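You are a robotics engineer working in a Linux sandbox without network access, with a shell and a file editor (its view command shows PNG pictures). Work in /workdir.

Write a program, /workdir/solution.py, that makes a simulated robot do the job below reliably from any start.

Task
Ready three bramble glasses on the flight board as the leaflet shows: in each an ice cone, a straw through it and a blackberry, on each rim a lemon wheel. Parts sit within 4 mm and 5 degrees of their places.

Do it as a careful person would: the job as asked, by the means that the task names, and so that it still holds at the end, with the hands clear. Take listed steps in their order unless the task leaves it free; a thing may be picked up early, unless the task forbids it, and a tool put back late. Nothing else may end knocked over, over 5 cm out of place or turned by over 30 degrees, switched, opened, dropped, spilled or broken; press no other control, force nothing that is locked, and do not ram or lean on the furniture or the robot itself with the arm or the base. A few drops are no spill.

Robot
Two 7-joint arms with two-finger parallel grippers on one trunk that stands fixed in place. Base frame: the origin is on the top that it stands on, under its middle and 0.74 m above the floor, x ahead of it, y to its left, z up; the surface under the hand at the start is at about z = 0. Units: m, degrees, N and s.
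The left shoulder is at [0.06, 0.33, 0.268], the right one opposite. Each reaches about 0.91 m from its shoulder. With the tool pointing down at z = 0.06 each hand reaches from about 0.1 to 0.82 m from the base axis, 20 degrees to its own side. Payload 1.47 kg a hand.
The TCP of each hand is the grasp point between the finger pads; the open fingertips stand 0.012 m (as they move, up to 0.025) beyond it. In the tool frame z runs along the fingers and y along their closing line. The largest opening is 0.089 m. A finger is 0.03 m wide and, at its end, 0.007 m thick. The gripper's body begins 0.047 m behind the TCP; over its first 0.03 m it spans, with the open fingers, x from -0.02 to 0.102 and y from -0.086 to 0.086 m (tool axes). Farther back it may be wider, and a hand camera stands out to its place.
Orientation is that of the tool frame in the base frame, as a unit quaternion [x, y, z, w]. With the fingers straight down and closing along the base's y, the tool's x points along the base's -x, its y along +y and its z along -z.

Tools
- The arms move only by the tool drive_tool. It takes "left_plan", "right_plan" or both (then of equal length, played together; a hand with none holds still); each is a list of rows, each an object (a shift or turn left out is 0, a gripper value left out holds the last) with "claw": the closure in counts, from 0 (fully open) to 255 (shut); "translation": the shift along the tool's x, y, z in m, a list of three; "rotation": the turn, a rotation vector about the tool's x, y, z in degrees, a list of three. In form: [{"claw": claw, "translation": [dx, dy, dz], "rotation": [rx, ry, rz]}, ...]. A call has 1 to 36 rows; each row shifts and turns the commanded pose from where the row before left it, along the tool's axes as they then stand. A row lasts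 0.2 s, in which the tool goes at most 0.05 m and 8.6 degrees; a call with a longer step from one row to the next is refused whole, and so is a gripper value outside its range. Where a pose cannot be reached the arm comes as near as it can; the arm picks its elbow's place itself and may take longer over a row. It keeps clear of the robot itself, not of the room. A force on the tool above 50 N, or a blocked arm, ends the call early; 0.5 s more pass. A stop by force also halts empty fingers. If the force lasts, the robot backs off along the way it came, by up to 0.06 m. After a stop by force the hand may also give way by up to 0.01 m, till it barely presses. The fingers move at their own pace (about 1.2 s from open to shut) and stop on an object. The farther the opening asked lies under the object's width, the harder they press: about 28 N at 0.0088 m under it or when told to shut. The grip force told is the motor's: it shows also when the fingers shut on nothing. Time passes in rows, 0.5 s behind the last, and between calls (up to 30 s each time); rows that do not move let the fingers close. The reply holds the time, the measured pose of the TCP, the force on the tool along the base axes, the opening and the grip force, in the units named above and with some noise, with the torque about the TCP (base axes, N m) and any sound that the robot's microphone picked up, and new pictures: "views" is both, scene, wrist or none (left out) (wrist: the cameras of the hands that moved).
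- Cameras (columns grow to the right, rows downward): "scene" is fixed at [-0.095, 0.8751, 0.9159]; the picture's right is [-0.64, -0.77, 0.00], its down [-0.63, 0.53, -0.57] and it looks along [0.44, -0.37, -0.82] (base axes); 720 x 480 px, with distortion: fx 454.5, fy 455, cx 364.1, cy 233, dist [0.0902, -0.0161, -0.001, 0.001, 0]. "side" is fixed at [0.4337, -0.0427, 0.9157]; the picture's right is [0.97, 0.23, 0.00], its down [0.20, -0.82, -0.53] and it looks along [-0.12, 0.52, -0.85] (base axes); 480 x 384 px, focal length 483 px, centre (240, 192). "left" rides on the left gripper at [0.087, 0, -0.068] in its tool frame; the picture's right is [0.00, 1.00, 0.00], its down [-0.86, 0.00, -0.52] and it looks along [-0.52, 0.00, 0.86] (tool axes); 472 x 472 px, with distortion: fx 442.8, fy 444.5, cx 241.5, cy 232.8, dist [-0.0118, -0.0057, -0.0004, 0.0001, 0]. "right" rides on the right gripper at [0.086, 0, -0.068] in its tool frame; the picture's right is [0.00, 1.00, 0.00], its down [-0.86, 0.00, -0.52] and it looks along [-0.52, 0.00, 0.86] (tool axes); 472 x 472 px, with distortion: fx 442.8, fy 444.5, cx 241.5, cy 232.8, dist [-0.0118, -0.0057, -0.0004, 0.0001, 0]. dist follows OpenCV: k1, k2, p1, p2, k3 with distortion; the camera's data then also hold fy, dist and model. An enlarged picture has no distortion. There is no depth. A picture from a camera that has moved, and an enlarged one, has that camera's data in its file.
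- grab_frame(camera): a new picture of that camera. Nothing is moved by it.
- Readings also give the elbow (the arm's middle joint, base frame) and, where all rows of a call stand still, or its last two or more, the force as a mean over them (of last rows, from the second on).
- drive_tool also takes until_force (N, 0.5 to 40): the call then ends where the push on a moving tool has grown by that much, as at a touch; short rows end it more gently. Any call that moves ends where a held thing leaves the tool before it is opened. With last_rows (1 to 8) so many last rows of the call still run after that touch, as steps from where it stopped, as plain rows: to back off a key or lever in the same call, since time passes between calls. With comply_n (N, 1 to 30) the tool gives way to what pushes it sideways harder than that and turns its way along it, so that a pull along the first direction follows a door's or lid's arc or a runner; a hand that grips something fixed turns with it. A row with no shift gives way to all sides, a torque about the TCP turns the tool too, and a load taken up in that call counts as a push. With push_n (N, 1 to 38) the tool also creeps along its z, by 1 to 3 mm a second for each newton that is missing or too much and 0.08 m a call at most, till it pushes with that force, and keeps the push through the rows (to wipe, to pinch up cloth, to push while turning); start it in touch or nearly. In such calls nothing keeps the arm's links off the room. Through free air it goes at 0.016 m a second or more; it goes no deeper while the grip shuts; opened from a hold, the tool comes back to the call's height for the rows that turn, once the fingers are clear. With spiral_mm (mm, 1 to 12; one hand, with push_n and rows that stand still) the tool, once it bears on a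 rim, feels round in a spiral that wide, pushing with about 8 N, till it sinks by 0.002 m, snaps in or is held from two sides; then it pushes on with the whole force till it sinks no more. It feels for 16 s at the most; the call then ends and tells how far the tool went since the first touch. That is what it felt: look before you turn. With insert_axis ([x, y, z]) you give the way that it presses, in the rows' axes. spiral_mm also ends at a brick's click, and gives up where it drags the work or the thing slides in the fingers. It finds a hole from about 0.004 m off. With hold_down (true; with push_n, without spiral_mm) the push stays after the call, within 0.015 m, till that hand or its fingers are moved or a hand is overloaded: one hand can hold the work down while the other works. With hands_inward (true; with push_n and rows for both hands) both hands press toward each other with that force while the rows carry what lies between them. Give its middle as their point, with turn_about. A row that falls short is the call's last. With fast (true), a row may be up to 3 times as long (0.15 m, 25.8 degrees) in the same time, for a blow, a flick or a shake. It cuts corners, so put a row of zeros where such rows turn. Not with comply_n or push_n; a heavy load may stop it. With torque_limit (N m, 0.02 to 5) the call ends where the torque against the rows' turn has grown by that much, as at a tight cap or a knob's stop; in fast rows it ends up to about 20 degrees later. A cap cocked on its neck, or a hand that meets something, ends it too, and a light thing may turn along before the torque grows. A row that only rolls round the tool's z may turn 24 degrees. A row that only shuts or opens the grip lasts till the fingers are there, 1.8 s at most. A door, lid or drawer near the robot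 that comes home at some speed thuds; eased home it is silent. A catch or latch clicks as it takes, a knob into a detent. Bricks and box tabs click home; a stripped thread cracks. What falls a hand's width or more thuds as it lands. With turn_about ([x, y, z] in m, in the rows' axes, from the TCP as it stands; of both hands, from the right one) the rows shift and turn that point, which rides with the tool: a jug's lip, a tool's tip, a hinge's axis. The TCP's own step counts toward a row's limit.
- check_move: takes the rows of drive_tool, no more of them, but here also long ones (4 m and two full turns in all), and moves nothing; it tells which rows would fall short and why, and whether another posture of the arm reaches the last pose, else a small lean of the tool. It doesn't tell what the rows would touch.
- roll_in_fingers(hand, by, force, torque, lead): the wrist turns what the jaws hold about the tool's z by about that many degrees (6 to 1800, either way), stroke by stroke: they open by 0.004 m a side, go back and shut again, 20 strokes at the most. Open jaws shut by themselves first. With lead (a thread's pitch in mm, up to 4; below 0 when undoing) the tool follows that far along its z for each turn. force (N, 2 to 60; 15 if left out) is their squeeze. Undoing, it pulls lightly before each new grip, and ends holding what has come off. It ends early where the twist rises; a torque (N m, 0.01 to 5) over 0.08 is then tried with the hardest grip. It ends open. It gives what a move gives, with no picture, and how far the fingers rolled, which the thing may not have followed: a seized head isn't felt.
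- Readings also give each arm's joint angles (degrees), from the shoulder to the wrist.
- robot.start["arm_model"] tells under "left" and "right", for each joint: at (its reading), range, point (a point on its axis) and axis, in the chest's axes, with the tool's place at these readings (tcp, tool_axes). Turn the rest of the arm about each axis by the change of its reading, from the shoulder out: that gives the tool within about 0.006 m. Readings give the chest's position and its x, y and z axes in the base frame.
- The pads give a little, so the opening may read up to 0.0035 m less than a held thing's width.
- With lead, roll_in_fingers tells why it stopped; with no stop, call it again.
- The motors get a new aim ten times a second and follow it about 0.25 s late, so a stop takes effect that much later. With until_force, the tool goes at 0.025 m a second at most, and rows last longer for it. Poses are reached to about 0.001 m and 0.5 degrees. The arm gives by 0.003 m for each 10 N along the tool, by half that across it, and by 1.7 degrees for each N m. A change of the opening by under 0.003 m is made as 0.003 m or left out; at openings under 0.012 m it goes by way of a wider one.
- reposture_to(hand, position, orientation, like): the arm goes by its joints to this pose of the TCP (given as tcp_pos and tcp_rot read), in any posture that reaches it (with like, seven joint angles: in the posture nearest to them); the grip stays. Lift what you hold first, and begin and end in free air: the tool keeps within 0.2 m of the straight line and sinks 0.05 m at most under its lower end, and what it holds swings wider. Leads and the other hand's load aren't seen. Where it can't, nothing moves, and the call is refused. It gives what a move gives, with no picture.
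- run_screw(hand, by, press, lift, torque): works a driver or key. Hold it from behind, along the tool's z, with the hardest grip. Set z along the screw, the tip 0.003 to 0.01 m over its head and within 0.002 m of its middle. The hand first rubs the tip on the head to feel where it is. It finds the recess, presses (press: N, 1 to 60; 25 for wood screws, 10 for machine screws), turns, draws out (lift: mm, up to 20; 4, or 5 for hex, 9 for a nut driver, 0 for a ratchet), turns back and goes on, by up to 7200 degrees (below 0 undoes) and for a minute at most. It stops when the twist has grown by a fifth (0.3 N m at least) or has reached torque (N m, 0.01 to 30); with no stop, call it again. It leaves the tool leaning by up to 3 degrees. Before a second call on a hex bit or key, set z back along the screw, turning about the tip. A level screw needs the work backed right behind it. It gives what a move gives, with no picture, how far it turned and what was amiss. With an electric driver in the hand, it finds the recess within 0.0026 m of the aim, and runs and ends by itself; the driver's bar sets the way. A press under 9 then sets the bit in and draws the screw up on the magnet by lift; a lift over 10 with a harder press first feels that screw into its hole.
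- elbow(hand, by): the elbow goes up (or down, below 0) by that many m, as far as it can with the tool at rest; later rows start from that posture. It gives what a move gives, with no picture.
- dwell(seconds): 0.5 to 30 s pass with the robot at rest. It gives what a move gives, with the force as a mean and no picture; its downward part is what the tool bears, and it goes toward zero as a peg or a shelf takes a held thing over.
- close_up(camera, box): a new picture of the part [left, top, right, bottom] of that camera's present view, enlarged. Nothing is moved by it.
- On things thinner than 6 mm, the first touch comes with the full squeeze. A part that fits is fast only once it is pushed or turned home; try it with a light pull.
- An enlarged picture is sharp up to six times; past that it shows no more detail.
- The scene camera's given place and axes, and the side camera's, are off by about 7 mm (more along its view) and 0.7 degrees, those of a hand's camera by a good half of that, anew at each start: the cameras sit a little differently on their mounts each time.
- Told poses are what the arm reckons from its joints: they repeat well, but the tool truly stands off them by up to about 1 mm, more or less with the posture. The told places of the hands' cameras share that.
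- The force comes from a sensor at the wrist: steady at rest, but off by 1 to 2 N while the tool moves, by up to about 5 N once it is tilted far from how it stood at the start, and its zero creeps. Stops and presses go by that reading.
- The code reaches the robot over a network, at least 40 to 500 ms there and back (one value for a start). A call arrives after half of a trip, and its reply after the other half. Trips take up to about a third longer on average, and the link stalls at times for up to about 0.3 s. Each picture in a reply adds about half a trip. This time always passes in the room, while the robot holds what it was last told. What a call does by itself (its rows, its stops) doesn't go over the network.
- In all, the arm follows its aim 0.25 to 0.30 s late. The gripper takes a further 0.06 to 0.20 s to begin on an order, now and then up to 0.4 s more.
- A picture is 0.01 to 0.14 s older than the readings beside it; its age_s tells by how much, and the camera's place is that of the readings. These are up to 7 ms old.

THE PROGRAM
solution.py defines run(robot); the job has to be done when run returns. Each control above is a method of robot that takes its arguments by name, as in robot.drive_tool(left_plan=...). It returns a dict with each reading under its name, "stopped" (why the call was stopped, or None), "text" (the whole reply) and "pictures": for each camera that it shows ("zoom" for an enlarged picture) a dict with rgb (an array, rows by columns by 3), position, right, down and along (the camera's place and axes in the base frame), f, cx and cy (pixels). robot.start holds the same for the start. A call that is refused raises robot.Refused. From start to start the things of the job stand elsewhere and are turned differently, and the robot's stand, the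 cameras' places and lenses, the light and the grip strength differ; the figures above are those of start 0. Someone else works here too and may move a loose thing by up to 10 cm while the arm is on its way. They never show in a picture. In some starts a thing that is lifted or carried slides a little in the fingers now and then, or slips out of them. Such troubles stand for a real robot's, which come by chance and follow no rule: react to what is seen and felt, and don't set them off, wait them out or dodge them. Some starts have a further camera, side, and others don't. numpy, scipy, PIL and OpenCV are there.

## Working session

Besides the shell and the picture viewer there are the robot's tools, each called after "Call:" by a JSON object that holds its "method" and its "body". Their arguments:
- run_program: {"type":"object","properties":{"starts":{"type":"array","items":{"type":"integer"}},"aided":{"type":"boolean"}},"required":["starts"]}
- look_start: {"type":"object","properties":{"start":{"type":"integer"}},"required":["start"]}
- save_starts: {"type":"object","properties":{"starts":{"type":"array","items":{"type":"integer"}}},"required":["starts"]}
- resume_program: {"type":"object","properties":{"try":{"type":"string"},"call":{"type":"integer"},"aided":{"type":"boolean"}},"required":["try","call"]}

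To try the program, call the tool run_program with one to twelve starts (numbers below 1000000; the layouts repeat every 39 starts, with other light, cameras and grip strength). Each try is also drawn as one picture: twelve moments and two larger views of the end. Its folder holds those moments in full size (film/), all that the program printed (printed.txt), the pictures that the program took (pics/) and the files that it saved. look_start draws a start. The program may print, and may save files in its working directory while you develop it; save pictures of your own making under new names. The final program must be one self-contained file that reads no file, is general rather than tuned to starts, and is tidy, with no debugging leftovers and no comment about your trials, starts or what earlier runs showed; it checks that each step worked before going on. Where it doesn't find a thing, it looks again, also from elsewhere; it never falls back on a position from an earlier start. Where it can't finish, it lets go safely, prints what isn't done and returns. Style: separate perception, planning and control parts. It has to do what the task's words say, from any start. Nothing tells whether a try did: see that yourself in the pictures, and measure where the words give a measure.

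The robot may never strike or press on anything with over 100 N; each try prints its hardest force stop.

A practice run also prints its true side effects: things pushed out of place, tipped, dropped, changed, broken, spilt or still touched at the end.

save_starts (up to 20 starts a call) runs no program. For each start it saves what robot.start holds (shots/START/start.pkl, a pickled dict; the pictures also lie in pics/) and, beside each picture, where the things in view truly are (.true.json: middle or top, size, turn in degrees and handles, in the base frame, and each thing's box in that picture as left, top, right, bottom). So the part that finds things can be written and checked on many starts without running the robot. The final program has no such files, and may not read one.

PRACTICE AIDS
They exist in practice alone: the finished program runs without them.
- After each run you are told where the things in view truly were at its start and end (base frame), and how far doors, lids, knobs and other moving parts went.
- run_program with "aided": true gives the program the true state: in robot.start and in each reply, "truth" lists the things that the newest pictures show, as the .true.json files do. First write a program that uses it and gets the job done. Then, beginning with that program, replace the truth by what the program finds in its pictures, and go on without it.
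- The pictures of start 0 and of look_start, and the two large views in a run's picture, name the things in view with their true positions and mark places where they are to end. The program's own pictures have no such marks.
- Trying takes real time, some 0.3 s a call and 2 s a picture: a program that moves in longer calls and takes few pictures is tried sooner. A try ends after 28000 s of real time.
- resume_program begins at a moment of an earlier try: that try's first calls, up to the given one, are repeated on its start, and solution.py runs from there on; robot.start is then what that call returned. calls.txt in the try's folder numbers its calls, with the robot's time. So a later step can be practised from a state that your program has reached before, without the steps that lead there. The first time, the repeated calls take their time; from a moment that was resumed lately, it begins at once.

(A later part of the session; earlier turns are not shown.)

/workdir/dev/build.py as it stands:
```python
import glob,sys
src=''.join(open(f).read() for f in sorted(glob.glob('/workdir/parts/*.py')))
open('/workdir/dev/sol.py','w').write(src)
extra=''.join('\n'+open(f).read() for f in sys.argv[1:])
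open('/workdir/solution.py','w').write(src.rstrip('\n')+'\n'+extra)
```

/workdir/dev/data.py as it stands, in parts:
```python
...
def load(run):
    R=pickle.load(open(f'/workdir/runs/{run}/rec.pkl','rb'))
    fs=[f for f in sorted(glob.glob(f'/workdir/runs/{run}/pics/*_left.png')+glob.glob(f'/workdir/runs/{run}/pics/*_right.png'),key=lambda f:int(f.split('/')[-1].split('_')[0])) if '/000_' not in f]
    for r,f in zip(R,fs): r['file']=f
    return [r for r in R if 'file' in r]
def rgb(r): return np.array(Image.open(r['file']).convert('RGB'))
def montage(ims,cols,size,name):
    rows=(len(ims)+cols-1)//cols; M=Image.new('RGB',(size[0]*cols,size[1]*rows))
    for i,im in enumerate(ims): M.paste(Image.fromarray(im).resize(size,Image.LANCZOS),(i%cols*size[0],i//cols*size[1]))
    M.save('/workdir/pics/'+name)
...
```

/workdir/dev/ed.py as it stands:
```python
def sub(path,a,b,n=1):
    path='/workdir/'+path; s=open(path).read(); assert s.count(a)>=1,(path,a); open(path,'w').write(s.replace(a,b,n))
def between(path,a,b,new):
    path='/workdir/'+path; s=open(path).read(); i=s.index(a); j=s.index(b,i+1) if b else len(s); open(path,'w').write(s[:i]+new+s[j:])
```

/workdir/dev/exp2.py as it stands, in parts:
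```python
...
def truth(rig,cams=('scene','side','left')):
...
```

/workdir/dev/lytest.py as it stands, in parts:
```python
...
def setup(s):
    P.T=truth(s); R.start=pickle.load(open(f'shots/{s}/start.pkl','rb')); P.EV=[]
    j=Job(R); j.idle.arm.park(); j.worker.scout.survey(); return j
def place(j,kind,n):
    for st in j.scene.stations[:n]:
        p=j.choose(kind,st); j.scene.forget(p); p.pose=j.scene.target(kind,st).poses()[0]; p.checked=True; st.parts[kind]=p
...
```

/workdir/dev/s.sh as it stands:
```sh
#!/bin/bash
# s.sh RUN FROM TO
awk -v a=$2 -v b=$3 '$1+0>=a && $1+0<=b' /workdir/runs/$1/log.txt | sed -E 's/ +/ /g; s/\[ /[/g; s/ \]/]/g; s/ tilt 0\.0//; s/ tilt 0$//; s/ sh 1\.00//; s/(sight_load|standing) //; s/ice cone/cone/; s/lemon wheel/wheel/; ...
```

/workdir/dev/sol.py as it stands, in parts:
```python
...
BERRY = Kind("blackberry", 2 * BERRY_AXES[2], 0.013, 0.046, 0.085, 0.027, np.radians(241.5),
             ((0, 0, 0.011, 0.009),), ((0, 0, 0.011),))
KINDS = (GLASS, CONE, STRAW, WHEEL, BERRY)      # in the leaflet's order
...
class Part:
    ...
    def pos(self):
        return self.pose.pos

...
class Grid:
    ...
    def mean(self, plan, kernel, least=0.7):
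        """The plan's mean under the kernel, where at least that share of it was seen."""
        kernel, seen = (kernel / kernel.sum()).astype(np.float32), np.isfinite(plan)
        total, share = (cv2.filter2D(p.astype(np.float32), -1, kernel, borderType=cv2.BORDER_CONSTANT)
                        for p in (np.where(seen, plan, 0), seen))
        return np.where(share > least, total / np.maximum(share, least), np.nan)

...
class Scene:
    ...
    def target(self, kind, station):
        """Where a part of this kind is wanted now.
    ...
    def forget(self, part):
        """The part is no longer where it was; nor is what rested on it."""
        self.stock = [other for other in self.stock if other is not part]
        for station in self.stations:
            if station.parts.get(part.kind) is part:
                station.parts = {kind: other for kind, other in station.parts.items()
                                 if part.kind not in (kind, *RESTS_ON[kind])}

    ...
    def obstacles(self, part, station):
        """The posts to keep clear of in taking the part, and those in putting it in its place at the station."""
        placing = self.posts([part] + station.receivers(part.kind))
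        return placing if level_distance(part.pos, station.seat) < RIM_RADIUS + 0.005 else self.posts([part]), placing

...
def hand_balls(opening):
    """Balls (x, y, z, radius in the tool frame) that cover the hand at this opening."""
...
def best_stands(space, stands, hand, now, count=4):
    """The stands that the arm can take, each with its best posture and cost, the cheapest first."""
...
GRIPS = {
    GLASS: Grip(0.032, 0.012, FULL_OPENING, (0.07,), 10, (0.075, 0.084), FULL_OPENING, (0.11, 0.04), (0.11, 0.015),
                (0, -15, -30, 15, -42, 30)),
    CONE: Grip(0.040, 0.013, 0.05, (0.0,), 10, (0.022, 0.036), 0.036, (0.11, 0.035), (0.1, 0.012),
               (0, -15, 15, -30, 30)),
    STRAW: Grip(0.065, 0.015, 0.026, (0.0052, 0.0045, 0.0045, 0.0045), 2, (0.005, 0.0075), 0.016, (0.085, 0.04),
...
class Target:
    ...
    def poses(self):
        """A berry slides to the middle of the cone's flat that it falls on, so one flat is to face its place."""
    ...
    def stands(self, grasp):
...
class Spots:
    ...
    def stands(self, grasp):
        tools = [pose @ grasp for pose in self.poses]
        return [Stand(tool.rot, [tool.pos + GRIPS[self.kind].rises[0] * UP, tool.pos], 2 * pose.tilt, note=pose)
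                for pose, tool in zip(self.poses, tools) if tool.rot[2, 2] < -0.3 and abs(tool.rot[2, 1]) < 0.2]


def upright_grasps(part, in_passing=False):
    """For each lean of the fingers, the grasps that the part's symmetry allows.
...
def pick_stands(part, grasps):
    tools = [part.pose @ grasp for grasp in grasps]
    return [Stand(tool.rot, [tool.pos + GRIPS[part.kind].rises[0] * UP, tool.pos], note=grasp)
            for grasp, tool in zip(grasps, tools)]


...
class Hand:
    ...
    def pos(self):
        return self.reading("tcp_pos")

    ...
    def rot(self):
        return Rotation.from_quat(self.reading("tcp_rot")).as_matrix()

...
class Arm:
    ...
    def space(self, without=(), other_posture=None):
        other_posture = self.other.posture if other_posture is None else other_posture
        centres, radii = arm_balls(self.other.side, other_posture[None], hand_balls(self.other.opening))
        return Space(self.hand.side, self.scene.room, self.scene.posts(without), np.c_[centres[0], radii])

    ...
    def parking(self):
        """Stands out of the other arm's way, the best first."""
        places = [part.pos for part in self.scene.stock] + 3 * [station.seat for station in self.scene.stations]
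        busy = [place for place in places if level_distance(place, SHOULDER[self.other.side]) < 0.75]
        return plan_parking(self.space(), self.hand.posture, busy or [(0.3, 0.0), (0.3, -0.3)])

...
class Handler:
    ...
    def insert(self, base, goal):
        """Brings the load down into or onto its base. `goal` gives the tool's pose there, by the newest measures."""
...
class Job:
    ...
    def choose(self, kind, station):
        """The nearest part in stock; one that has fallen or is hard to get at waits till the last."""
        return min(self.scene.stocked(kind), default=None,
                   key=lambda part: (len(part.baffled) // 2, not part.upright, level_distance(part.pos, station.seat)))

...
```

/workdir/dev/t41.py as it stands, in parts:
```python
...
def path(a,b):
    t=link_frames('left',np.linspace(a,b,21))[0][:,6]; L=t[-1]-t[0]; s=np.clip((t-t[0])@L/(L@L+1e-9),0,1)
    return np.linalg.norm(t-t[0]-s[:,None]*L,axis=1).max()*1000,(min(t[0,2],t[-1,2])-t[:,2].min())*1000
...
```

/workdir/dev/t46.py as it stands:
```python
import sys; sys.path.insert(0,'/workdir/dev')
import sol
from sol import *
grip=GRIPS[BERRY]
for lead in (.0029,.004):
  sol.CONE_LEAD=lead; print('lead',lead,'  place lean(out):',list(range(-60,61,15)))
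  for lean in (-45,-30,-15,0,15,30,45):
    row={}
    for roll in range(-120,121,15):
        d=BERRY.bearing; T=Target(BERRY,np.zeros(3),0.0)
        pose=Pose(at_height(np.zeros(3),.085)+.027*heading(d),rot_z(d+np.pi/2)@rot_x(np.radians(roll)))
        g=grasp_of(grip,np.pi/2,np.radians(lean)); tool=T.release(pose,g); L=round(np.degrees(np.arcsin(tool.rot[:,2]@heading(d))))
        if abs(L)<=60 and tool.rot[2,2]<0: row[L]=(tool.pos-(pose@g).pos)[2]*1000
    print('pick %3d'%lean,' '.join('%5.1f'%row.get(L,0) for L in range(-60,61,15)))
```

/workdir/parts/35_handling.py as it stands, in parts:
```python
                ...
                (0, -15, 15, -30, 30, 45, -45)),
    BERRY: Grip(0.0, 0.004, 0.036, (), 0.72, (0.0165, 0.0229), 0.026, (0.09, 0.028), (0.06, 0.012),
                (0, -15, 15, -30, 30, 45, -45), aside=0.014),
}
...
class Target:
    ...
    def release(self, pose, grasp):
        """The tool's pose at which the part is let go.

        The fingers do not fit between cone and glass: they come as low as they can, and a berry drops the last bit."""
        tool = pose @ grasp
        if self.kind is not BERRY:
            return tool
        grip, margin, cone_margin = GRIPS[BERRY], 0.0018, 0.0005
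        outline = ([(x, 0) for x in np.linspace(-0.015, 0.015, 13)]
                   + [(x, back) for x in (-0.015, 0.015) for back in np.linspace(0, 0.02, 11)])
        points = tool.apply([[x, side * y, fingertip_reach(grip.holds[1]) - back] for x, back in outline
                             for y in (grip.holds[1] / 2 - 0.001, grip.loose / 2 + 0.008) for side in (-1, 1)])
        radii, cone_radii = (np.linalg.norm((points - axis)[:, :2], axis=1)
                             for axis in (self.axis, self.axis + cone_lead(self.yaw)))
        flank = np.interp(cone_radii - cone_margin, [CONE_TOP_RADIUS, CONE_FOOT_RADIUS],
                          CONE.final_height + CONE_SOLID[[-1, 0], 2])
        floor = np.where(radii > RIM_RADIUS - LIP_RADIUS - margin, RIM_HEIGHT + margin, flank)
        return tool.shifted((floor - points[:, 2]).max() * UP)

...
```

```bash
cd /workdir && dev/s.sh 069_start31 960 1010 | grep -v OFFP | head -40; sed -n '975,1000p' runs/069_start31/calls.txt | cut -c1-150; cat dev/data.py; python3 dev/t46.py
```

```text
 974 closed 22.4 mm 1.0 N lean 0 t=1332
 975 v170 take gripped berry q 0.66 sh 0.76 moved [-0.5 -0. 0.] ERR [1.1 -0.9 0.] tilt 0 yaw 2
 977 v171 held berry q 0.67 sh 0.78 moved [-0.1 0. 0.1] tilt 0.1 ERR [0.5 -0.8 0.8] tilt 0 yaw 2
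 981 v172 held berry q 0.73 sh 0.82 moved [0.2 -0.5 -0.2] tilt 15.2 ERR [1.3 -0.9 -0.6] tilt 16 yaw 1
 981 v172 insert glass q 0.63 sh 0.89 moved [-0.1 -0.7 0.] ERR [0.8 -0.4 0.]
 985 v173 held berry q 0.70 sh 0.35 moved [-0.1 0.2 -0.5] tilt 15.3 ERR [1.5 -0.7 -1.4] tilt 16 yaw 2
 985 v173 insert glass q 0.55 sh 0.65 moved [0.8 0.2 0.] ERR [1.5 -0.2 0.]
 989 feel False [-0.2 -0.6 -0.5] [-0.1 -0.2 1.7] lean -15
 993 fine -0.01 [-0.1 -0. 0.2]
1001 v175 inspect freely glass q 0.66 sh 0.88 moved [-0.7 0.6 -0.3] ERR [0.8 0.4 -0.3]
1001 v175 inspect freely cone q 0.63 sh 0.45 moved [-2. 0.8 -0.1] ERR [1.3 0.7 -0.1]
1001 v175 inspect freely berry q 0.68 sh 0.75 moved [0.2 -6.9 2.3] tilt 15.0 ERR [0.7 0.4 0.3] tilt 24 yaw -2
1001 MISFIT cone [0.5 1.3 0.2] 0 berry [0.9 -7.5 2.6] 15 
1001 SHIFT [-0.1 -0.1 0.] skews [-1. -0.8 -0.8]
1009 v176 shift_cone cone q 0.51 sh 0.64 moved [-0.9 -0.8 0.] ERR [0.4 -0.1 0.2]
1010 feel False [0.2 0.6 0.2] [-0.1 -0.2 0.5] lean -0
975 1332.9 s grab_frame
976 1335.0 s drive_tool
977 1335.2 s grab_frame
978 1336.9 s reposture_to
979 1339.7 s reposture_to
980 1340.0 s check_move
981 1340.2 s grab_frame
982 1342.0 s drive_tool
983 1343.0 s drive_tool
984 1344.0 s drive_tool
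985 1344.3 s grab_frame
986 1345.5 s drive_tool
987 1346.5 s drive_tool
988 1347.4 s drive_tool
989 1349.2 s drive_tool
990 1350.2 s drive_tool
991 1351.2 s drive_tool
992 1352.3 s drive_tool
993 1353.2 s drive_tool
994 1354.8 s drive_tool
995 1356.5 s drive_tool
996 1358.1 s reposture_to
997 1363.7 s reposture_to
998 1363.9 s grab_frame
999 1365.4 s reposture_to
1000 1368.1 s reposture_to
import sys,glob,pickle; sys.path.insert(0,'/workdir/dev')
import numpy as np, cv2
from PIL import Image
import os
if os.path.exists("/workdir/pics/m1.png"): os.remove("/workdir/pics/m1.png")
def load(run):
    R=pickle.load(open(f'/workdir/runs/{run}/rec.pkl','rb'))
    fs=[f for f in sorted(glob.glob(f'/workdir/runs/{run}/pics/*_left.png')+glob.glob(f'/workdir/runs/{run}/pics/*_right.png'),key=lambda f:int(f.split('/')[-1].split('_')[0])) if '/000_' not in f]
    for r,f in zip(R,fs): r['file']=f
    return [r for r in R if 'file' in r]
def rgb(r): return np.array(Image.open(r['file']).convert('RGB'))
def montage(ims,cols,size,name):
    rows=(len(ims)+cols-1)//cols; M=Image.new('RGB',(size[0]*cols,size[1]*rows))
    for i,im in enumerate(ims): M.paste(Image.fromarray(im).resize(size,Image.LANCZOS),(i%cols*size[0],i//cols*size[1]))
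    M.save('/workdir/pics/'+name)
from sol import *
np.set_printoptions(precision=2,suppress=True,linewidth=170)
NAMES={'serving glass':GLASS,'ice cone':CONE,'purple straw':STRAW,'lemon wheel':WHEEL,'garnish blackberry':BERRY}
RUNS=['014_start1','016_start35','016_start2','016_start4','016_start7','025_start6','025_start12','025_start22','025_start42']
def view(r,cam):
    v=View(cam,{**r['cam'],'rgb':rgb(r)},Pose(*r['tool']),r['opening']); v.rec=r; return v
def truths(views,kind):
    out=[]
    for v in views:
        for t in v.rec['truth']:
            if (NAMES.get(t['name']) is kind or t['name']==kind) and not any(level_distance(t['centre'],o['centre'])<.005 for o in out): out.append(t)
    return out
def crop(v,p,half,size=120):
    c=v.project(np.array(p)); h=half/v.pixel_size(np.array(p)); k=size/(2*h)
    return cv2.warpAffine(v.rgb*np.where(v.seen>0,1,.5)[...,None].astype(np.float32),np.array([[k,0,size/2-k*c[0]],[0,k,size/2-k*c[1]]]),(size,size),flags=cv2.INTER_CUBIC).clip(0,255).astype(np.uint8)
def overlay(fit,v,half,size=240):
    im=crop(v,fit.pose.pos if not fit.matches else fit.pose.apply(np.concatenate([t.points for t,_,_ in fit.matches]).mean(0)),half,size)
    p=fit.pose.pos if not fit.matches else fit.pose.apply(np.concatenate([t.points for t,_,_ in fit.matches]).mean(0))
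    c=v.project(p); k=size/(2*half/v.pixel_size(p))
    for t,px,w in fit.matches:
        if t.view is v:
            for a in (v.project(fit.pose.apply(t.points))-c)*k+size/2:
                if 0<=a[0]<size-1 and 0<=a[1]<size-1: im[int(round(a[1])),int(round(a[0]))]=(0,255,0); im[int(round(a[1])),min(int(round(a[0]))+1,size-1)]=(0,255,0)
    return im
lead 0.0029   place lean(out): [-60, -45, -30, -15, 0, 15, 30, 45, 60]
pick -45  27.2  28.0  34.5  39.7  45.0  51.3  56.9  57.2  58.5
pick -30  30.7  30.8  34.7  39.8  45.0  50.5  52.7  53.7  55.0
pick -15  34.6  34.6  34.2  40.0  45.0  45.0  46.0  48.5  51.1
pick   0  38.8  37.2  34.7  31.5  32.9  31.1  38.6  43.1  47.0
pick  15  41.9  39.8  36.5  32.5  27.8  26.7  31.2  37.8  42.8
pick  30  44.8  42.2  38.2  33.3  27.8  26.5  26.2  30.8  38.3
pick  45  47.3  44.2  39.7  34.1  27.8  27.0  26.0  24.9  30.9
lead 0.004   place lean(out): [-60, -45, -30, -15, 0, 15, 30, 45, 60]
pick -45  27.2  29.7  35.7  40.3  45.0  51.3  56.9  58.6  59.5
pick -30  30.7  30.8  35.3  40.4  45.0  50.5  55.4  55.1  56.0
pick -15  34.6  34.6  35.1  40.0  45.0  49.7  48.6  49.9  52.1
pick   0  38.8  37.2  34.7  36.2  38.3  36.3  41.5  44.5  48.0
pick  15  41.9  39.8  36.5  32.5  27.8  26.7  34.5  39.4  43.8
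pick  30  44.8  42.2  38.2  33.3  27.8  26.5  26.2  35.3  39.9
pick  45  47.3  44.2  39.7  34.1  27.8  27.0  26.0  26.4  35.9
```

```bash
cd /workdir && cat > dev/t49.py <<'E'
import re,glob,sys,pickle,numpy as np
from collections import defaultdict
D=defaultdict(list)
for r in sorted(sum([glob.glob('/workdir/runs/%s*'%a) for a in sys.argv[1:]],[])):
    try: L=[re.sub(r'\s+',' ',l[5:].strip()).replace('[ ','[').replace(' ]',']') for l in open(r+'/log.txt')]; e=pickle.load(open(r+'/end.pkl','rb'))
    except Exception: continue
    b=e['board'][1]+e['direction']+np.radians(241.5); u=np.array([np.cos(b),np.sin(b)]); t=np.array([-u[1],u[0]])
    vec=lambda s:np.array([float(x) for x in s.split()]); cur=None
    for l in L:
        if l.startswith('=='): cur=l.split()[1:3]; first=True
        if cur and cur[0]=='blackberry':
            if l.startswith('feel'): feel=int(l.split()[-1])
            if l.startswith('closed') and ' t=' in l: pick=int(l.split()[6]); w=l.split()[1]
            m=re.match(r'MISFIT ice cone \[([^\]]*)\] \S+ blackberry \[([^\]]*)\]',l)
            if m and first:
                c,be=vec(m.group(1)),vec(m.group(2)); first=False
                D[round(pick/15)*15,round(feel/15)*15].append((be[:2]@t,be[2],c[:2]@u))
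for k in sorted(D):
    A=np.array(D[k]); print(k,len(A),'t mean %.1f sd %.1f  z %.1f sd %.1f  cone %.1f'%(A[:,0].mean(),A[:,0].std(),A[:,1].mean(),A[:,1].std(),A[:,2].mean()),np.sort(np.abs(A[:,0]))[::-1][:5].round(1))
E
python3 dev/t49.py 061 065 066 067 068 069; echo; python3 dev/t49.py 068 069;  cat > /tmp/v.py <<'E'
import sys; sys.path.insert(0,'/workdir/dev')
from data import *
R=load('069_start31'); montage([rgb(R[i]) for i in (172,173,174,175)],4,(400,400),'m1.png')
E
python3 /tmp/v.py
```

```text
(-30, -45) 1 t mean -0.6 sd 0.0  z 11.0 sd 0.0  cone 2.9 [0.6]
(-30, -30) 1 t mean 0.3 sd 0.0  z 0.0 sd 0.0  cone 1.5 [0.3]
(-30, 0) 3 t mean 0.3 sd 0.0  z 6.0 sd 3.3  cone 1.4 [0.4 0.3 0.3]
(-15, 0) 1 t mean -0.0 sd 0.0  z 5.1 sd 0.0  cone 1.6 [0.]
(-15, 15) 4 t mean -0.2 sd 0.6  z 7.3 sd 1.9  cone 1.7 [0.8 0.7 0.5 0.4]
(0, -15) 15 t mean -0.2 sd 2.2  z 6.1 sd 4.3  cone 1.7 [7.5 2.6 1.8 1.4 1.2]
(0, 15) 29 t mean -0.2 sd 1.0  z 6.8 sd 3.1  cone 1.9 [2.5 2.2 2.1 1.9 1.3]
(15, 15) 3 t mean -0.2 sd 0.4  z 8.5 sd 1.8  cone 2.3 [0.7 0.3 0.2]
(30, 30) 1 t mean 0.1 sd 0.0  z 0.0 sd 0.0  cone 2.8 [0.1]
(30, 45) 6 t mean 0.2 sd 0.5  z 6.9 sd 2.0  cone 1.7 [1.  0.8 0.5 0.5 0.1]

(-30, -45) 1 t mean -0.6 sd 0.0  z 11.0 sd 0.0  cone 2.9 [0.6]
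(-15, 15) 2 t mean -0.5 sd 0.1  z 6.7 sd 1.4  cone 1.7 [0.7 0.4]
(0, -15) 7 t mean -0.8 sd 2.8  z 7.7 sd 3.8  cone 2.1 [7.5 1.4 1.2 0.8 0.2]
(0, 15) 21 t mean -0.3 sd 1.0  z 8.0 sd 2.5  cone 2.1 [2.2 2.1 1.9 1.3 1.1]
(15, 15) 3 t mean -0.2 sd 0.4  z 8.5 sd 1.8  cone 2.3 [0.7 0.3 0.2]
(30, 45) 1 t mean -0.8 sd 0.0  z 7.2 sd 0.0  cone 2.0 [0.8]
```

View /workdir/pics/m1.png

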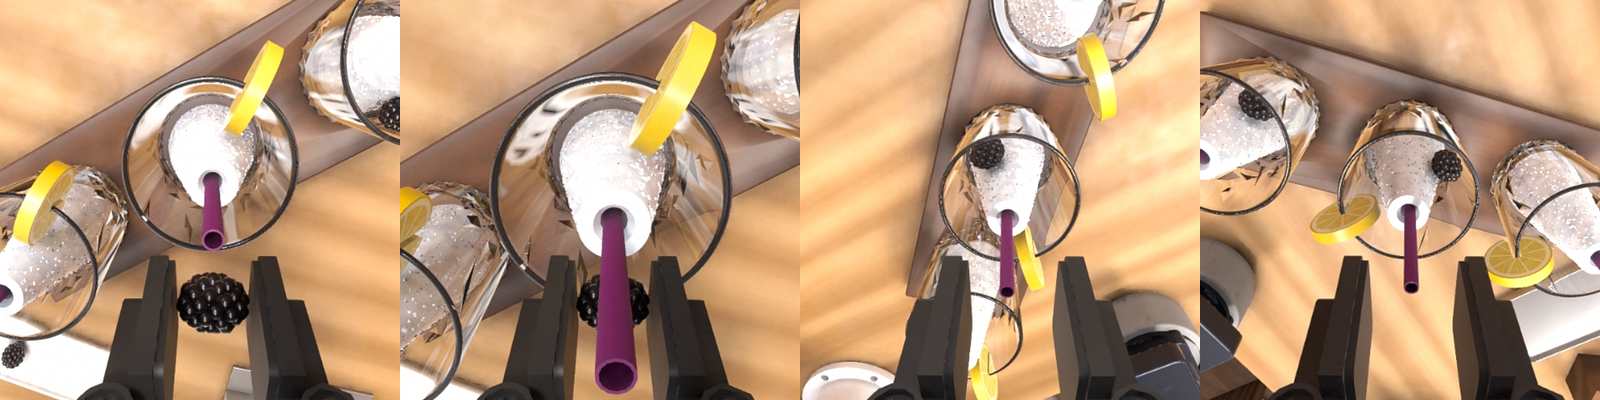

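```bash
cd /workdir/dev && cat > t50.py <<'E'
from lytest import *
def go(s):
    j=setup(s); sc=j.scene; sc.direction=min((0.0,np.pi),key=j.garnish_effort)
    for k in KINDS[:4]: place(j,k,3)
    for st in sc.stations:
        p=j.choose(BERRY,st); T=sc.target(BERRY,st); ob=sc.obstacles(p,st)
        for w,o in (j.workers,j.workers[::-1]):
            sp=w.arm.space(other_posture=o.arm.parking[0].posture); sp=[replace(sp,posts=x) for x in ob]; grip=GRIPS[BERRY]; out=[]
            for lean,grasps in sorted(zip(grip.leans,upright_grasps(p)),key=lambda a:a[0]):
                picks=best_stands(sp[0],pick_stands(p,grasps),hand_balls(grip.wide),w.hand.posture)
                pl=best_stands(sp[1],T.stands(picks[0].note),hand_balls(grip.loose),picks[0].posture,count=1) if picks else []
                if pl:
                    q=pl[0]; drop=q.path[-1][2]-(q.note@picks[0].note).pos[2]
                    out.append('%d:%.1f+%.1f(l%d d%.0f)'%(lean,picks[0].cost,q.cost-200*max(drop-.025,0),round(np.degrees(np.arcsin(-q.rot[2,0]))),drop*1000))
            if out: print(s,st.index,w.hand.side[0],*out)
        sc.forget(p); p.pose=T.poses()[0]; st.parts[BERRY]=p
for s in map(int,args): go(s)
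E
python3 t50.py 31 16 37 21
```

```text
31 1 l -45:1.4+1.7(l0 d28) -30:1.1+2.1(l0 d28) -15:0.6+1.2(l15 d32) 0:0.5+1.4(l15 d32) 15:0.5+1.4(l-15 d32) 30:1.3+1.5(l45 d31)
31 1 r -45:1.4+1.5(l-45 d28) -30:1.0+2.0(l0 d28) -15:0.7+1.0(l15 d32) 0:0.6+1.2(l15 d32) 15:0.8+1.0(l-15 d32) 30:1.4+1.3(l45 d31)
31 0 l -45:1.0+1.4(l-45 d28) -30:0.6+1.3(l-45 d31) -15:0.5+1.1(l15 d32) 0:0.4+1.3(l-15 d32) 15:0.5+1.1(l-15 d32) 30:1.4+1.4(l45 d31)
31 0 r -45:1.0+1.6(l-45 d28) -30:0.7+0.9(l15 d33) -15:0.5+1.0(l15 d32) 0:0.5+1.2(l15 d32) 15:0.6+1.2(l-15 d32) 30:1.4+1.2(l45 d31)
31 -1 l -45:0.7+1.4(l-45 d28) -30:0.5+1.3(l-45 d31) -15:0.4+1.0(l15 d32) 0:0.4+1.2(l-15 d32) 15:0.4+1.0(l-15 d32) 30:1.5+1.3(l45 d31)
31 -1 r -45:0.9+1.6(l0 d28) -30:0.6+2.0(l0 d28) -15:0.5+1.0(l15 d32) 0:0.4+1.2(l15 d32) 15:0.4+1.3(l-15 d32) 30:1.3+1.2(l45 d31)
16 1 l -45:1.0+2.1(l0 d28) -30:0.8+2.5(l0 d28) -15:0.6+3.1(l0 d28) 0:0.5+3.1(l0 d33) 15:0.5+2.0(l45 d38) 30:1.3+2.3(l45 d31)
16 1 r -45:1.2+1.4(l0 d28) -30:0.8+1.7(l0 d28) -15:0.7+1.0(l15 d32) 0:0.8+1.1(l15 d32) 15:0.9+1.1(l-15 d32) 30:1.7+1.0(l-15 d33)
16 0 l -45:1.2+2.0(l0 d28) -30:0.6+2.7(l0 d28) -15:0.5+2.4(l15 d32) 0:0.4+1.6(l-15 d32) 15:0.4+1.5(l-15 d32) 30:1.3+1.5(l-15 d33)
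16 0 r -45:0.9+1.4(l0 d28) -30:0.6+1.7(l0 d28) -15:0.6+0.8(l15 d32) 0:0.6+1.0(l15 d32) 15:0.7+1.2(l-15 d32) 30:1.5+1.0(l-15 d33)
16 -1 l -45:2.2+2.2(l0 d28) -30:1.3+2.6(l0 d28) -15:0.4+1.4(l15 d32) 0:0.4+1.1(l-15 d32) 15:0.5+1.0(l-15 d32) 30:1.4+0.9(l-15 d33)
16 -1 r -45:1.4+1.5(l-45 d28) -30:0.9+1.7(l0 d28) -15:0.6+1.1(l15 d32) 0:0.5+1.2(l15 d32) 15:0.5+1.4(l-15 d32) 30:1.5+1.4(l45 d31)Traceback (most recent call last):
  File "/workdir/dev/t50.py", line 17, in <module>
    for s in map(int,args): go(s)
                            ~~^^^
  File "/workdir/dev/t50.py", line 4, in go
    for k in KINDS[:4]: place(j,k,3)
                        ~~~~~^^^^^^^
  File "/workdir/dev/lytest.py", line 9, in place
    p=j.choose(kind,st); j.scene.forget(p); p.pose=j.scene.target(kind,st).poses()[0]; p.checked=True; st.parts[kind]=p
                         ~~~~~~~~~~~~~~^^^
  File "/workdir/dev/sol.py", line 1108, in forget
    if station.parts.get(part.kind) is part:
                         ^^^^^^^^^
AttributeError: 'NoneType' object has no attribute 'kind'
```

```bash
cd /workdir && python3 - <<'E'
import sys; sys.path.insert(0,'dev')
from ed import *
sub('parts/35_handling.py','grip, margin, cone_margin = GRIPS[BERRY], 0.0018, 0.0005','grip, margin = GRIPS[BERRY], 0.002')
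sub('parts/35_handling.py','cone_radii - cone_margin','cone_radii - margin')
sub('parts/35_handling.py','''(0.06, 0.012),
                (0, -15, 15, -30, 30, 45, -45), aside=0.014)''','''(0.06, 0.012),
                (-15, 15, -30, 30, -45, 45, 0), aside=0.014)''')
sub('dev/lytest.py','P.T=truth(s)','P.T=truth(s%39)')
E
python3 dev/build.py; python3 dev/t46.py | head -8; cd dev; python3 t50.py 31 | cut -c1-200
```

```text
lead 0.0029   place lean(out): [-60, -45, -30, -15, 0, 15, 30, 45, 60]
pick -45  27.4  29.7  35.7  40.3  45.0  51.3  56.9  60.0  60.5
pick -30  30.9  32.5  35.9  40.4  45.0  50.5  55.4  55.5  57.0
pick -15  34.8  34.8  36.4  40.7  45.0  49.7  50.3  51.3  53.1
pick   0  39.0  37.4  34.9  39.7  41.7  39.8  43.3  45.9  49.0
pick  15  42.1  40.0  36.7  32.7  28.0  26.9  36.3  40.5  44.8
pick  30  45.0  42.4  38.4  33.5  28.0  27.3  27.6  35.7  40.9
pick  45  47.5  44.4  39.9  34.3  28.0  27.2  26.2  29.7  37.4
31 1 l -45:1.4+1.7(l0 d28) -30:1.1+2.1(l0 d28) -15:0.6+1.2(l15 d33) 0:0.5+1.3(l30 d35) 15:0.5+1.4(l-15 d33) 30:1.3+1.2(l-15 d34)
31 1 r -45:1.4+1.7(l0 d28) -30:1.0+2.0(l0 d28) -15:0.7+1.0(l15 d33) 0:0.6+1.1(l30 d35) 15:0.8+1.0(l-15 d33) 30:1.4+0.9(l-15 d34)
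31 0 l -45:1.0+1.7(l0 d28) -30:0.6+2.1(l0 d28) -15:0.5+1.1(l15 d33) 0:0.4+1.4(l30 d35) 15:0.5+1.1(l-15 d33) 30:1.4+1.0(l-15 d34)
31 0 r -45:1.0+1.8(l0 d28) -30:0.7+0.9(l15 d34) -15:0.5+1.0(l15 d33) 0:0.5+1.1(l30 d35) 15:0.6+1.2(l-15 d33) 30:1.4+1.2(l45 d32)
31 -1 l -45:0.7+1.7(l0 d28) -30:0.5+2.0(l0 d28) -15:0.4+1.0(l15 d33) 0:0.4+1.1(l30 d35) 15:0.4+1.0(l-15 d33) 30:1.5+0.8(l-15 d34)
31 -1 r -45:0.9+1.6(l0 d28) -30:0.6+1.9(l0 d28) -15:0.5+1.0(l15 d33) 0:0.4+1.1(l30 d35) 15:0.4+1.3(l-15 d33) 30:1.3+1.2(l45 d32)
```

```bash
cd /workdir && python3 dev/build.py dev/debug.py
```

```text
(no output)
```

Call:
{"method": "run_program", "body": {"starts": [78,79,80,81,82,83,84,85], "aided": true}}

```text
start 78: the program ran to its end; ended at 1549 s after 1329 calls; force stops 0; side effects: none; picture: runs/074_start78/film.png
truly, at the start (base frame, m): flight board middle [0.223, 0.578, 0.009], turned 133.0 degrees; serving glass middle [0.193, 0.843, 0.048], turned 82.0 degrees; ice cone middle [0.28, 0.293, 0.054], turned -88.0 degrees; purple straw middle [0.425, 0.192, 0.088], turned -90.0 degrees; garnish blackberry middle [0.459, 0.494, 0.013], turned -10.0 degrees; lemon wheel middle [0.443, 0.65, 0.032], turned 27.0 degrees; serving glass middle [0.465, 0.779, 0.048], turned 56.0 degrees; ice cone middle [0.37, 0.295, 0.054], turned -18.0 degrees; purple straw middle [0.47, 0.192, 0.088], turned -90.0 degrees; garnish blackberry middle [0.459, 0.448, 0.013], turned -1.0 degrees; lemon wheel middle [0.464, 0.61, 0.032], turned 27.0 degrees; serving glass middle [0.328, 0.805, 0.048], turned -157.0 degrees; ice cone middle [0.46, 0.298, 0.054], turned 52.0 degrees; purple straw middle [0.515, 0.192, 0.088], turned -90.0 degrees; garnish blackberry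 middle [0.459, 0.402, 0.013], turned 8.0 degrees; lemon wheel middle [0.484, 0.57, 0.032], turned 27.0 degrees
truly, at the end (base frame, m): flight board middle [0.223, 0.578, 0.009], turned 133.0 degrees; serving glass middle [0.224, 0.579, 0.059], turned 24.0 degrees; ice cone middle [0.3, 0.497, 0.076], turned -60.0 degrees; purple straw middle [0.298, 0.497, 0.106], turned -47.0 degrees; garnish blackberry middle [0.273, 0.49, 0.085], turned 103.0 degrees; lemon wheel middle [0.262, 0.571, 0.105], turned -13.0 degrees; serving glass middle [0.149, 0.657, 0.059], turned 56.0 degrees; ice cone middle [0.223, 0.578, 0.076], turned 29.0 degrees; purple straw middle [0.222, 0.578, 0.106], turned -18.0 degrees; garnish blackberry middle [0.198, 0.571, 0.085], turned 103.0 degrees; lemon wheel middle [0.187, 0.65, 0.105], turned -13.0 degrees; serving glass middle [0.3, 0.497, 0.059], turned -179.0 degrees; ice cone middle [0.148, 0.657, 0.076], turned 121.0 degrees; purple straw middle [0.147, 0.657, 0.106], turned -16.0 degrees; garnish blackberry middle [0.123, 0.65, 0.086], turned 109.0 degrees; lemon wheel middle [0.338, 0.489, 0.105], turned -12.0 degrees
All three glasses are ready.

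start 79: the program ran to its end; ended at 1408 s after 1213 calls; force stops 0; side effects: none; picture: runs/074_start79/film.png
truly, at the start (base frame, m): flight board middle [0.258, 0.394, 0.009], turned -96.0 degrees; serving glass middle [0.085, 0.576, 0.048], turned -146.0 degrees; ice cone middle [0.231, 0.142, 0.054], turned -97.0 degrees; purple straw middle [0.242, -0.007, 0.088], turned -101.0 degrees; garnish blackberry middle [0.405, 0.357, 0.013], turned -4.0 degrees; lemon wheel middle [0.423, 0.543, 0.032], turned -12.0 degrees; serving glass middle [0.232, 0.692, 0.048], turned 21.0 degrees; ice cone middle [0.32, 0.131, 0.054], turned -27.0 degrees; purple straw middle [0.286, -0.015, 0.088], turned -101.0 degrees; garnish blackberry middle [0.41, 0.311, 0.013], turned 5.0 degrees; lemon wheel middle [0.414, 0.499, 0.032], turned -12.0 degrees; serving glass middle [0.487, 0.688, 0.048], turned -118.0 degrees; ice cone middle [0.41, 0.12, 0.054], turned 43.0 degrees; purple straw middle [0.331, -0.024, 0.088], turned -101.0 degrees; garnish blackberry middle [0.416, 0.266, 0.013], turned 14.0 degrees; lemon wheel middle [0.405, 0.455, 0.032], turned -12.0 degrees
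truly, at the end (base frame, m): flight board middle [0.258, 0.394, 0.009], turned -96.0 degrees; serving glass middle [0.245, 0.285, 0.059], turned 163.0 degrees; ice cone middle [0.246, 0.284, 0.076], turned -51.0 degrees; purple straw middle [0.247, 0.284, 0.106], turned -92.0 degrees; garnish blackberry middle [0.278, 0.38, 0.086], turned -123.0 degrees; lemon wheel middle [0.25, 0.538, 0.105], turned -62.0 degrees; serving glass middle [0.256, 0.394, 0.059], turned -55.0 degrees; ice cone middle [0.256, 0.394, 0.076], turned -21.0 degrees; purple straw middle [0.257, 0.394, 0.106], turned -48.0 degrees; garnish blackberry middle [0.267, 0.269, 0.085], turned -120.0 degrees; lemon wheel middle [0.238, 0.429, 0.105], turned -62.0 degrees; serving glass middle [0.269, 0.504, 0.059], turned 177.0 degrees; ice cone middle [0.268, 0.503, 0.076], turned 100.0 degrees; purple straw middle [0.269, 0.502, 0.106], turned -7.0 degrees; garnish blackberry middle [0.291, 0.489, 0.085], turned 53.0 degrees; lemon wheel middle [0.226, 0.319, 0.105], turned -61.0 degrees
All three glasses are ready.

start 80: the program ran to its end; ended at 1787 s after 1239 calls; force stops 0; side effects: none; picture: runs/074_start80/film.png
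truly, at the start (base frame, m): flight board middle [0.338, 0.025, 0.009], turned -88.0 degrees; serving glass middle [0.36, 0.261, 0.048], turned -167.0 degrees; ice cone middle [0.23, -0.215, 0.054], turned -92.0 degrees; purple straw middle [0.289, -0.354, 0.088], turned -100.0 degrees; garnish blackberry middle [0.463, -0.021, 0.013], turned -12.0 degrees; lemon wheel middle [0.446, 0.151, 0.032], turned 15.0 degrees; serving glass middle [0.55, 0.354, 0.048], turned -52.0 degrees; ice cone middle [0.32, -0.217, 0.054], turned -22.0 degrees; purple straw middle [0.334, -0.362, 0.088], turned -100.0 degrees; garnish blackberry middle [0.462, -0.067, 0.013], turned -3.0 degrees; lemon wheel middle [0.458, 0.108, 0.032], turned 15.0 degrees; serving glass middle [0.285, 0.387, 0.048], turned 8.0 degrees; ice cone middle [0.41, -0.22, 0.054], turned 48.0 degrees; purple straw middle [0.378, -0.369, 0.088], turned -100.0 degrees; garnish blackberry middle [0.46, -0.113, 0.013], turned 6.0 degrees; lemon wheel middle [0.469, 0.064, 0.032], turned 15.0 degrees
truly, at the end (base frame, m): flight board middle [0.338, 0.025, 0.009], turned -88.0 degrees; serving glass middle [0.335, 0.135, 0.059], turned 169.0 degrees; ice cone middle [0.343, -0.085, 0.076], turned -70.0 degrees; purple straw middle [0.334, 0.136, 0.106], turned -26.0 degrees; garnish blackberry middle [0.311, 0.147, 0.084], turned -112.0 degrees; lemon wheel middle [0.358, 0.104, 0.105], turned -53.0 degrees; serving glass middle [0.344, -0.085, 0.059], turned -109.0 degrees; ice cone middle [0.335, 0.136, 0.076], turned 20.0 degrees; purple straw middle [0.337, 0.025, 0.106], turned -65.0 degrees; garnish blackberry middle [0.317, 0.04, 0.088], turned -109.0 degrees; lemon wheel middle [0.368, -0.116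, 0.105], turned -53.0 degrees; serving glass middle [0.339, 0.025, 0.059], turned -34.0 degrees; ice cone middle [0.338, 0.024, 0.076], turned 109.0 degrees; purple straw middle [0.342, -0.084, 0.106], turned -72.0 degrees; garnish blackberry middle [0.319, -0.073, 0.085], turned 61.0 degrees; lemon wheel middle [0.363, -0.006, 0.105], turned -53.0 degrees
All three glasses are ready.

start 81: the program ran to its end; ended at 1704 s after 1246 calls; force stops 0; side effects: none; picture: runs/074_start81/film.png
truly, at the start (base frame, m): flight board middle [0.268, 0.226, 0.009], turned 90.0 degrees; ice cone middle [0.255, -0.021, 0.054], turned -92.0 degrees; purple straw middle [0.264, -0.154, 0.088], turned -70.0 degrees; garnish blackberry middle [0.387, 0.177, 0.013], turned 15.0 degrees; lemon wheel middle [0.443, 0.36, 0.032], turned -16.0 degrees; serving glass middle [0.419, 0.491, 0.048], turned -44.0 degrees; ice cone middle [0.345, -0.025, 0.054], turned -22.0 degrees; purple straw middle [0.306, -0.138, 0.088], turned -70.0 degrees; garnish blackberry middle [0.407, 0.135, 0.013], turned 24.0 degrees; lemon wheel middle [0.43, 0.316, 0.032], turned -16.0 degrees; serving glass middle [0.254, 0.528, 0.048], turned -88.0 degrees; ice cone middle [0.435, -0.029, 0.054], turned 48.0 degrees; purple straw middle [0.348, -0.123, 0.088], turned -70.0 degrees; garnish blackberry middle [0.426, 0.093, 0.013], turned 33.0 degrees; lemon wheel middle [0.417, 0.273, 0.032], turned -16.0 degrees; leaflet middle [0.629, 0.189, 0.133], turned -94.0 degrees
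truly, at the end (base frame, m): flight board middle [0.268, 0.226, 0.009], turned 90.0 degrees; serving glass middle [0.269, 0.227, 0.059], turned -128.0 degrees; ice cone middle [0.267, 0.335, 0.076], turned -74.0 degrees; purple straw middle [0.269, 0.117, 0.106], turned -54.0 degrees; garnish blackberry middle [0.244, 0.348, 0.085], turned 65.0 degrees; lemon wheel middle [0.292, 0.084, 0.105], turned -55.0 degrees; serving glass middle [0.27, 0.116, 0.059], turned -119.0 degrees; ice cone middle [0.268, 0.226, 0.076], turned -43.0 degrees; purple straw middle [0.267, 0.227, 0.106], turned -40.0 degrees; garnish blackberry middle [0.246, 0.24, 0.086], turned -117.0 degrees; lemon wheel middle [0.292, 0.195, 0.105], turned -55.0 degrees; serving glass middle [0.268, 0.335, 0.059], turned -56.0 degrees; ice cone middle [0.271, 0.118, 0.076], turned 47.0 degrees; purple straw middle [0.266, 0.335, 0.106], turned -16.0 degrees; garnish blackberry middle [0.247, 0.129, 0.084], turned 61.0 degrees; lemon wheel middle [0.29, 0.303, 0.105], turned -56.0 degrees
All three glasses are ready.

start 82: the program ran to its end; ended at 1743 s after 1165 calls; force stops 0; side effects: none; picture: runs/074_start82/film.png
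truly, at the start (base frame, m): flight board middle [0.169, 0.519, 0.009], turned -162.0 degrees; serving glass middle [0.188, 0.879, 0.048], turned -179.0 degrees; ice cone middle [0.226, 0.24, 0.054], turned -93.0 degrees; purple straw middle [0.141, 0.104, 0.088], turned -106.0 degrees; garnish blackberry middle [0.401, 0.458, 0.013], turned -5.0 degrees; lemon wheel middle [0.408, 0.645, 0.032], turned 2.0 degrees; serving glass middle [0.338, 0.745, 0.048], turned -42.0 degrees; ice cone middle [0.316, 0.235, 0.054], turned -23.0 degrees; purple straw middle [0.184, 0.091, 0.088], turned -106.0 degrees; garnish blackberry middle [0.406, 0.412, 0.013], turned 4.0 degrees; lemon wheel middle [0.41, 0.6, 0.032], turned 2.0 degrees; serving glass middle [0.392, 0.874, 0.048], turned 80.0 degrees; ice cone middle [0.406, 0.231, 0.054], turned 47.0 degrees; purple straw middle [0.227, 0.078, 0.088], turned -106.0 degrees; garnish blackberry middle [0.41, 0.366, 0.013], turned 13.0 degrees; lemon wheel middle [0.412, 0.555, 0.032], turned 2.0 degrees
truly, at the end (base frame, m): flight board middle [0.169, 0.519, 0.009], turned -162.0 degrees; serving glass middle [0.169, 0.52, 0.059], turned -101.0 degrees; ice cone middle [0.063, 0.486, 0.076], turned 6.0 degrees; purple straw middle [0.063, 0.485, 0.106], turned 135.0 degrees; garnish blackberry middle [0.059, 0.459, 0.085], turned -9.0 degrees; lemon wheel middle [0.297, 0.585, 0.105], turned -128.0 degrees; serving glass middle [0.064, 0.486, 0.059], turned -99.0 degrees; ice cone middle [0.168, 0.52, 0.076], turned 33.0 degrees; purple straw middle [0.168, 0.519, 0.106], turned -29.0 degrees; garnish blackberry middle [0.163, 0.494, 0.085], turned -13.0 degrees; lemon wheel middle [0.192, 0.551, 0.105], turned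 52.0 degrees; serving glass middle [0.273, 0.554, 0.059], turned 99.0 degrees; ice cone middle [0.273, 0.554, 0.076], turned 125.0 degrees; purple straw middle [0.273, 0.553, 0.106], turned -42.0 degrees; garnish blackberry middle [0.268, 0.528, 0.086], turned -9.0 degrees; lemon wheel middle [0.087, 0.517, 0.105], turned -128.0 degrees
All three glasses are ready.

start 83: the program ran to its end; ended at 1575 s after 1246 calls; force stops 0; side effects: none; picture: runs/074_start83/film.png
truly, at the start (base frame, m): flight board middle [0.333, 0.025, 0.009], turned -92.0 degrees; serving glass middle [0.151, 0.208, 0.048], turned 104.0 degrees; ice cone middle [0.298, -0.223, 0.054], turned -93.0 degrees; purple straw middle [0.263, -0.359, 0.088], turned -83.0 degrees; garnish blackberry middle [0.449, 0.01, 0.013], turned -3.0 degrees; lemon wheel middle [0.475, 0.196, 0.032], turned 12.0 degrees; serving glass middle [0.454, 0.291, 0.048], turned -70.0 degrees; ice cone middle [0.388, -0.228, 0.054], turned -23.0 degrees; purple straw middle [0.307, -0.353, 0.088], turned -83.0 degrees; garnish blackberry middle [0.455, -0.036, 0.013], turned 6.0 degrees; lemon wheel middle [0.484, 0.152, 0.032], turned 12.0 degrees; serving glass middle [0.424, 0.431, 0.048], turned -67.0 degrees; ice cone middle [0.478, -0.232, 0.054], turned 47.0 degrees; purple straw middle [0.352, -0.347, 0.088], turned -83.0 degrees; garnish blackberry middle [0.461, -0.081, 0.013], turned 15.0 degrees; lemon wheel middle [0.493, 0.108, 0.032], turned 12.0 degrees
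truly, at the end (base frame, m): flight board middle [0.333, 0.025, 0.009], turned -92.0 degrees; serving glass middle [0.333, 0.025, 0.059], turned 75.0 degrees; ice cone middle [0.336, 0.134, 0.076], turned -46.0 degrees; purple straw middle [0.328, -0.086, 0.106], turned -107.0 degrees; garnish blackberry middle [0.314, 0.148, 0.085], turned 57.0 degrees; lemon wheel middle [0.35, -0.119, 0.105], turned -57.0 degrees; serving glass middle [0.337, 0.134, 0.059], turned -98.0 degrees; ice cone middle [0.332, 0.024, 0.076], turned -14.0 degrees; purple straw middle [0.331, 0.025, 0.106], turned 13.0 degrees; garnish blackberry middle [0.31, 0.039, 0.085], turned 63.0 degrees; lemon wheel middle [0.359, 0.101, 0.105], turned 122.0 degrees; serving glass middle [0.329, -0.086, 0.059], turned -114.0 degrees; ice cone middle [0.329, -0.086, 0.076], turned 74.0 degrees; purple straw middle [0.335, 0.134, 0.106], turned -77.0 degrees; garnish blackberry middle [0.306, -0.073, 0.086], turned 56.0 degrees; lemon wheel middle [0.354, -0.008, 0.105], turned -58.0 degrees
All three glasses are ready.

start 84: the program ran to its end; ended at 2253 s after 1648 calls; force stops 0; side effects: none; picture: runs/074_start84/film.png
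truly, at the start (base frame, m): flight board middle [0.157, 0.562, 0.009], turned 41.0 degrees; serving glass middle [0.156, 0.815, 0.048], turned 8.0 degrees; ice cone middle [0.236, 0.334, 0.054], turned -94.0 degrees; purple straw middle [0.172, 0.169, 0.088], turned -76.0 degrees; garnish blackberry middle [0.381, 0.549, 0.013], turned 1.0 degrees; lemon wheel middle [0.447, 0.722, 0.032], turned 1.0 degrees; serving glass middle [0.424, 0.821, 0.048], turned -43.0 degrees; ice cone middle [0.325, 0.327, 0.054], turned -24.0 degrees; purple straw middle [0.215, 0.181, 0.088], turned -76.0 degrees; garnish blackberry middle [0.39, 0.504, 0.013], turned 10.0 degrees; lemon wheel middle [0.447, 0.677, 0.032], turned 1.0 degrees; serving glass middle [0.4, 0.946, 0.048], turned 18.0 degrees; ice cone middle [0.415, 0.32, 0.054], turned 46.0 degrees; purple straw middle [0.259, 0.192, 0.088], turned -76.0 degrees; garnish blackberry middle [0.399, 0.459, 0.013], turned 19.0 degrees; lemon wheel middle [0.448, 0.632, 0.032], turned 1.0 degrees
truly, at the end (base frame, m): flight board middle [0.157, 0.562, 0.009], turned 41.0 degrees; serving glass middle [0.073, 0.492, 0.059], turned -16.0 degrees; ice cone middle [0.073, 0.491, 0.076], turned -32.0 degrees; purple straw middle [0.073, 0.49, 0.106], turned -35.0 degrees; lemon wheel middle [0.25, 0.671, 0.105], turned -105.0 degrees; serving glass middle [0.156, 0.562, 0.059], turned -91.0 degrees; ice cone middle [0.156, 0.563, 0.076], turned 27.0 degrees; purple straw middle [0.215, 0.181, 0.088], turned -76.0 degrees; garnish blackberry middle [0.46, 0.2, 0.009], turned -91.0 degrees; lemon wheel middle [0.166, 0.6, 0.105], turned 74.0 degrees; serving glass middle [0.24, 0.634, 0.059], turned 15.0 degrees;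 ice cone middle [0.492, 0.461, 0.054], turned -87.0 degrees; purple straw middle [0.156, 0.561, 0.106], turned -4.0 degrees; garnish blackberry middle [0.162, 0.536, 0.087], turned 11.0 degrees; lemon wheel middle [0.082, 0.53, 0.105], turned 75.0 degrees
Not done: the ice cone of seat 3 is missing; the straw of seat 3 is missing; the blackberry of seat 3 is missing.

start 85: the program ran to its end; ended at 1790 s after 1386 calls; force stops 0; side effects: none; picture: runs/074_start85/film.png
truly, at the start (base frame, m): flight board middle [0.121, 0.593, 0.009], turned 103.0 degrees; serving glass middle [0.097, 0.833, 0.048], turned -92.0 degrees; ice cone middle [0.198, 0.331, 0.054], turned -92.0 degrees; purple straw middle [0.255, 0.178, 0.088], turned -86.0 degrees; garnish blackberry middle [0.323, 0.622, 0.013], turned -1.0 degrees; lemon wheel middle [0.421, 0.762, 0.032], turned 2.0 degrees; serving glass middle [0.329, 0.727, 0.048], turned 76.0 degrees; ice cone middle [0.288, 0.327, 0.054], turned -22.0 degrees; purple straw middle [0.3, 0.181, 0.088], turned -86.0 degrees; garnish blackberry middle [0.331, 0.577, 0.013], turned 8.0 degrees; lemon wheel middle [0.422, 0.717, 0.032], turned 2.0 degrees; serving glass middle [0.374, 0.857, 0.048], turned -124.0 degrees; ice cone middle [0.378, 0.324, 0.054], turned 48.0 degrees; purple straw middle [0.345, 0.184, 0.088], turned -86.0 degrees; garnish blackberry middle [0.338, 0.531, 0.013], turned 17.0 degrees; lemon wheel middle [0.424, 0.672, 0.032], turned 2.0 degrees
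truly, at the end (base frame, m): flight board middle [0.121, 0.593, 0.009], turned 103.0 degrees; serving glass middle [0.12, 0.592, 0.059], turned -140.0 degrees; ice cone middle [0.145, 0.486, 0.076], turned -63.0 degrees; purple straw middle [0.146, 0.486, 0.106], turned -28.0 degrees; garnish blackberry middle [0.146, 0.585, 0.086], turned 74.0 degrees; lemon wheel middle [0.068, 0.726, 0.105], turned -43.0 degrees; serving glass middle [0.144, 0.486, 0.059], turned 59.0 degrees; ice cone middle [0.121, 0.592, 0.076], turned -1.0 degrees; purple straw middle [0.122, 0.592, 0.106], turned -13.0 degrees; garnish blackberry middle [0.122, 0.692, 0.085], turned 74.0 degrees; lemon wheel middle [0.091, 0.618, 0.105], turned -44.0 degrees; serving glass middle [0.097, 0.699, 0.059], turned -129.0 degrees; ice cone middle [0.097, 0.699, 0.076], turned 90.0 degrees; purple straw middle [0.098, 0.699, 0.106], turned 8.0 degrees; garnish blackberry middle [0.17, 0.479, 0.085], turned 71.0 degrees; lemon wheel middle [0.115, 0.513, 0.105], turned -42.0 degrees
All three glasses are ready.
```

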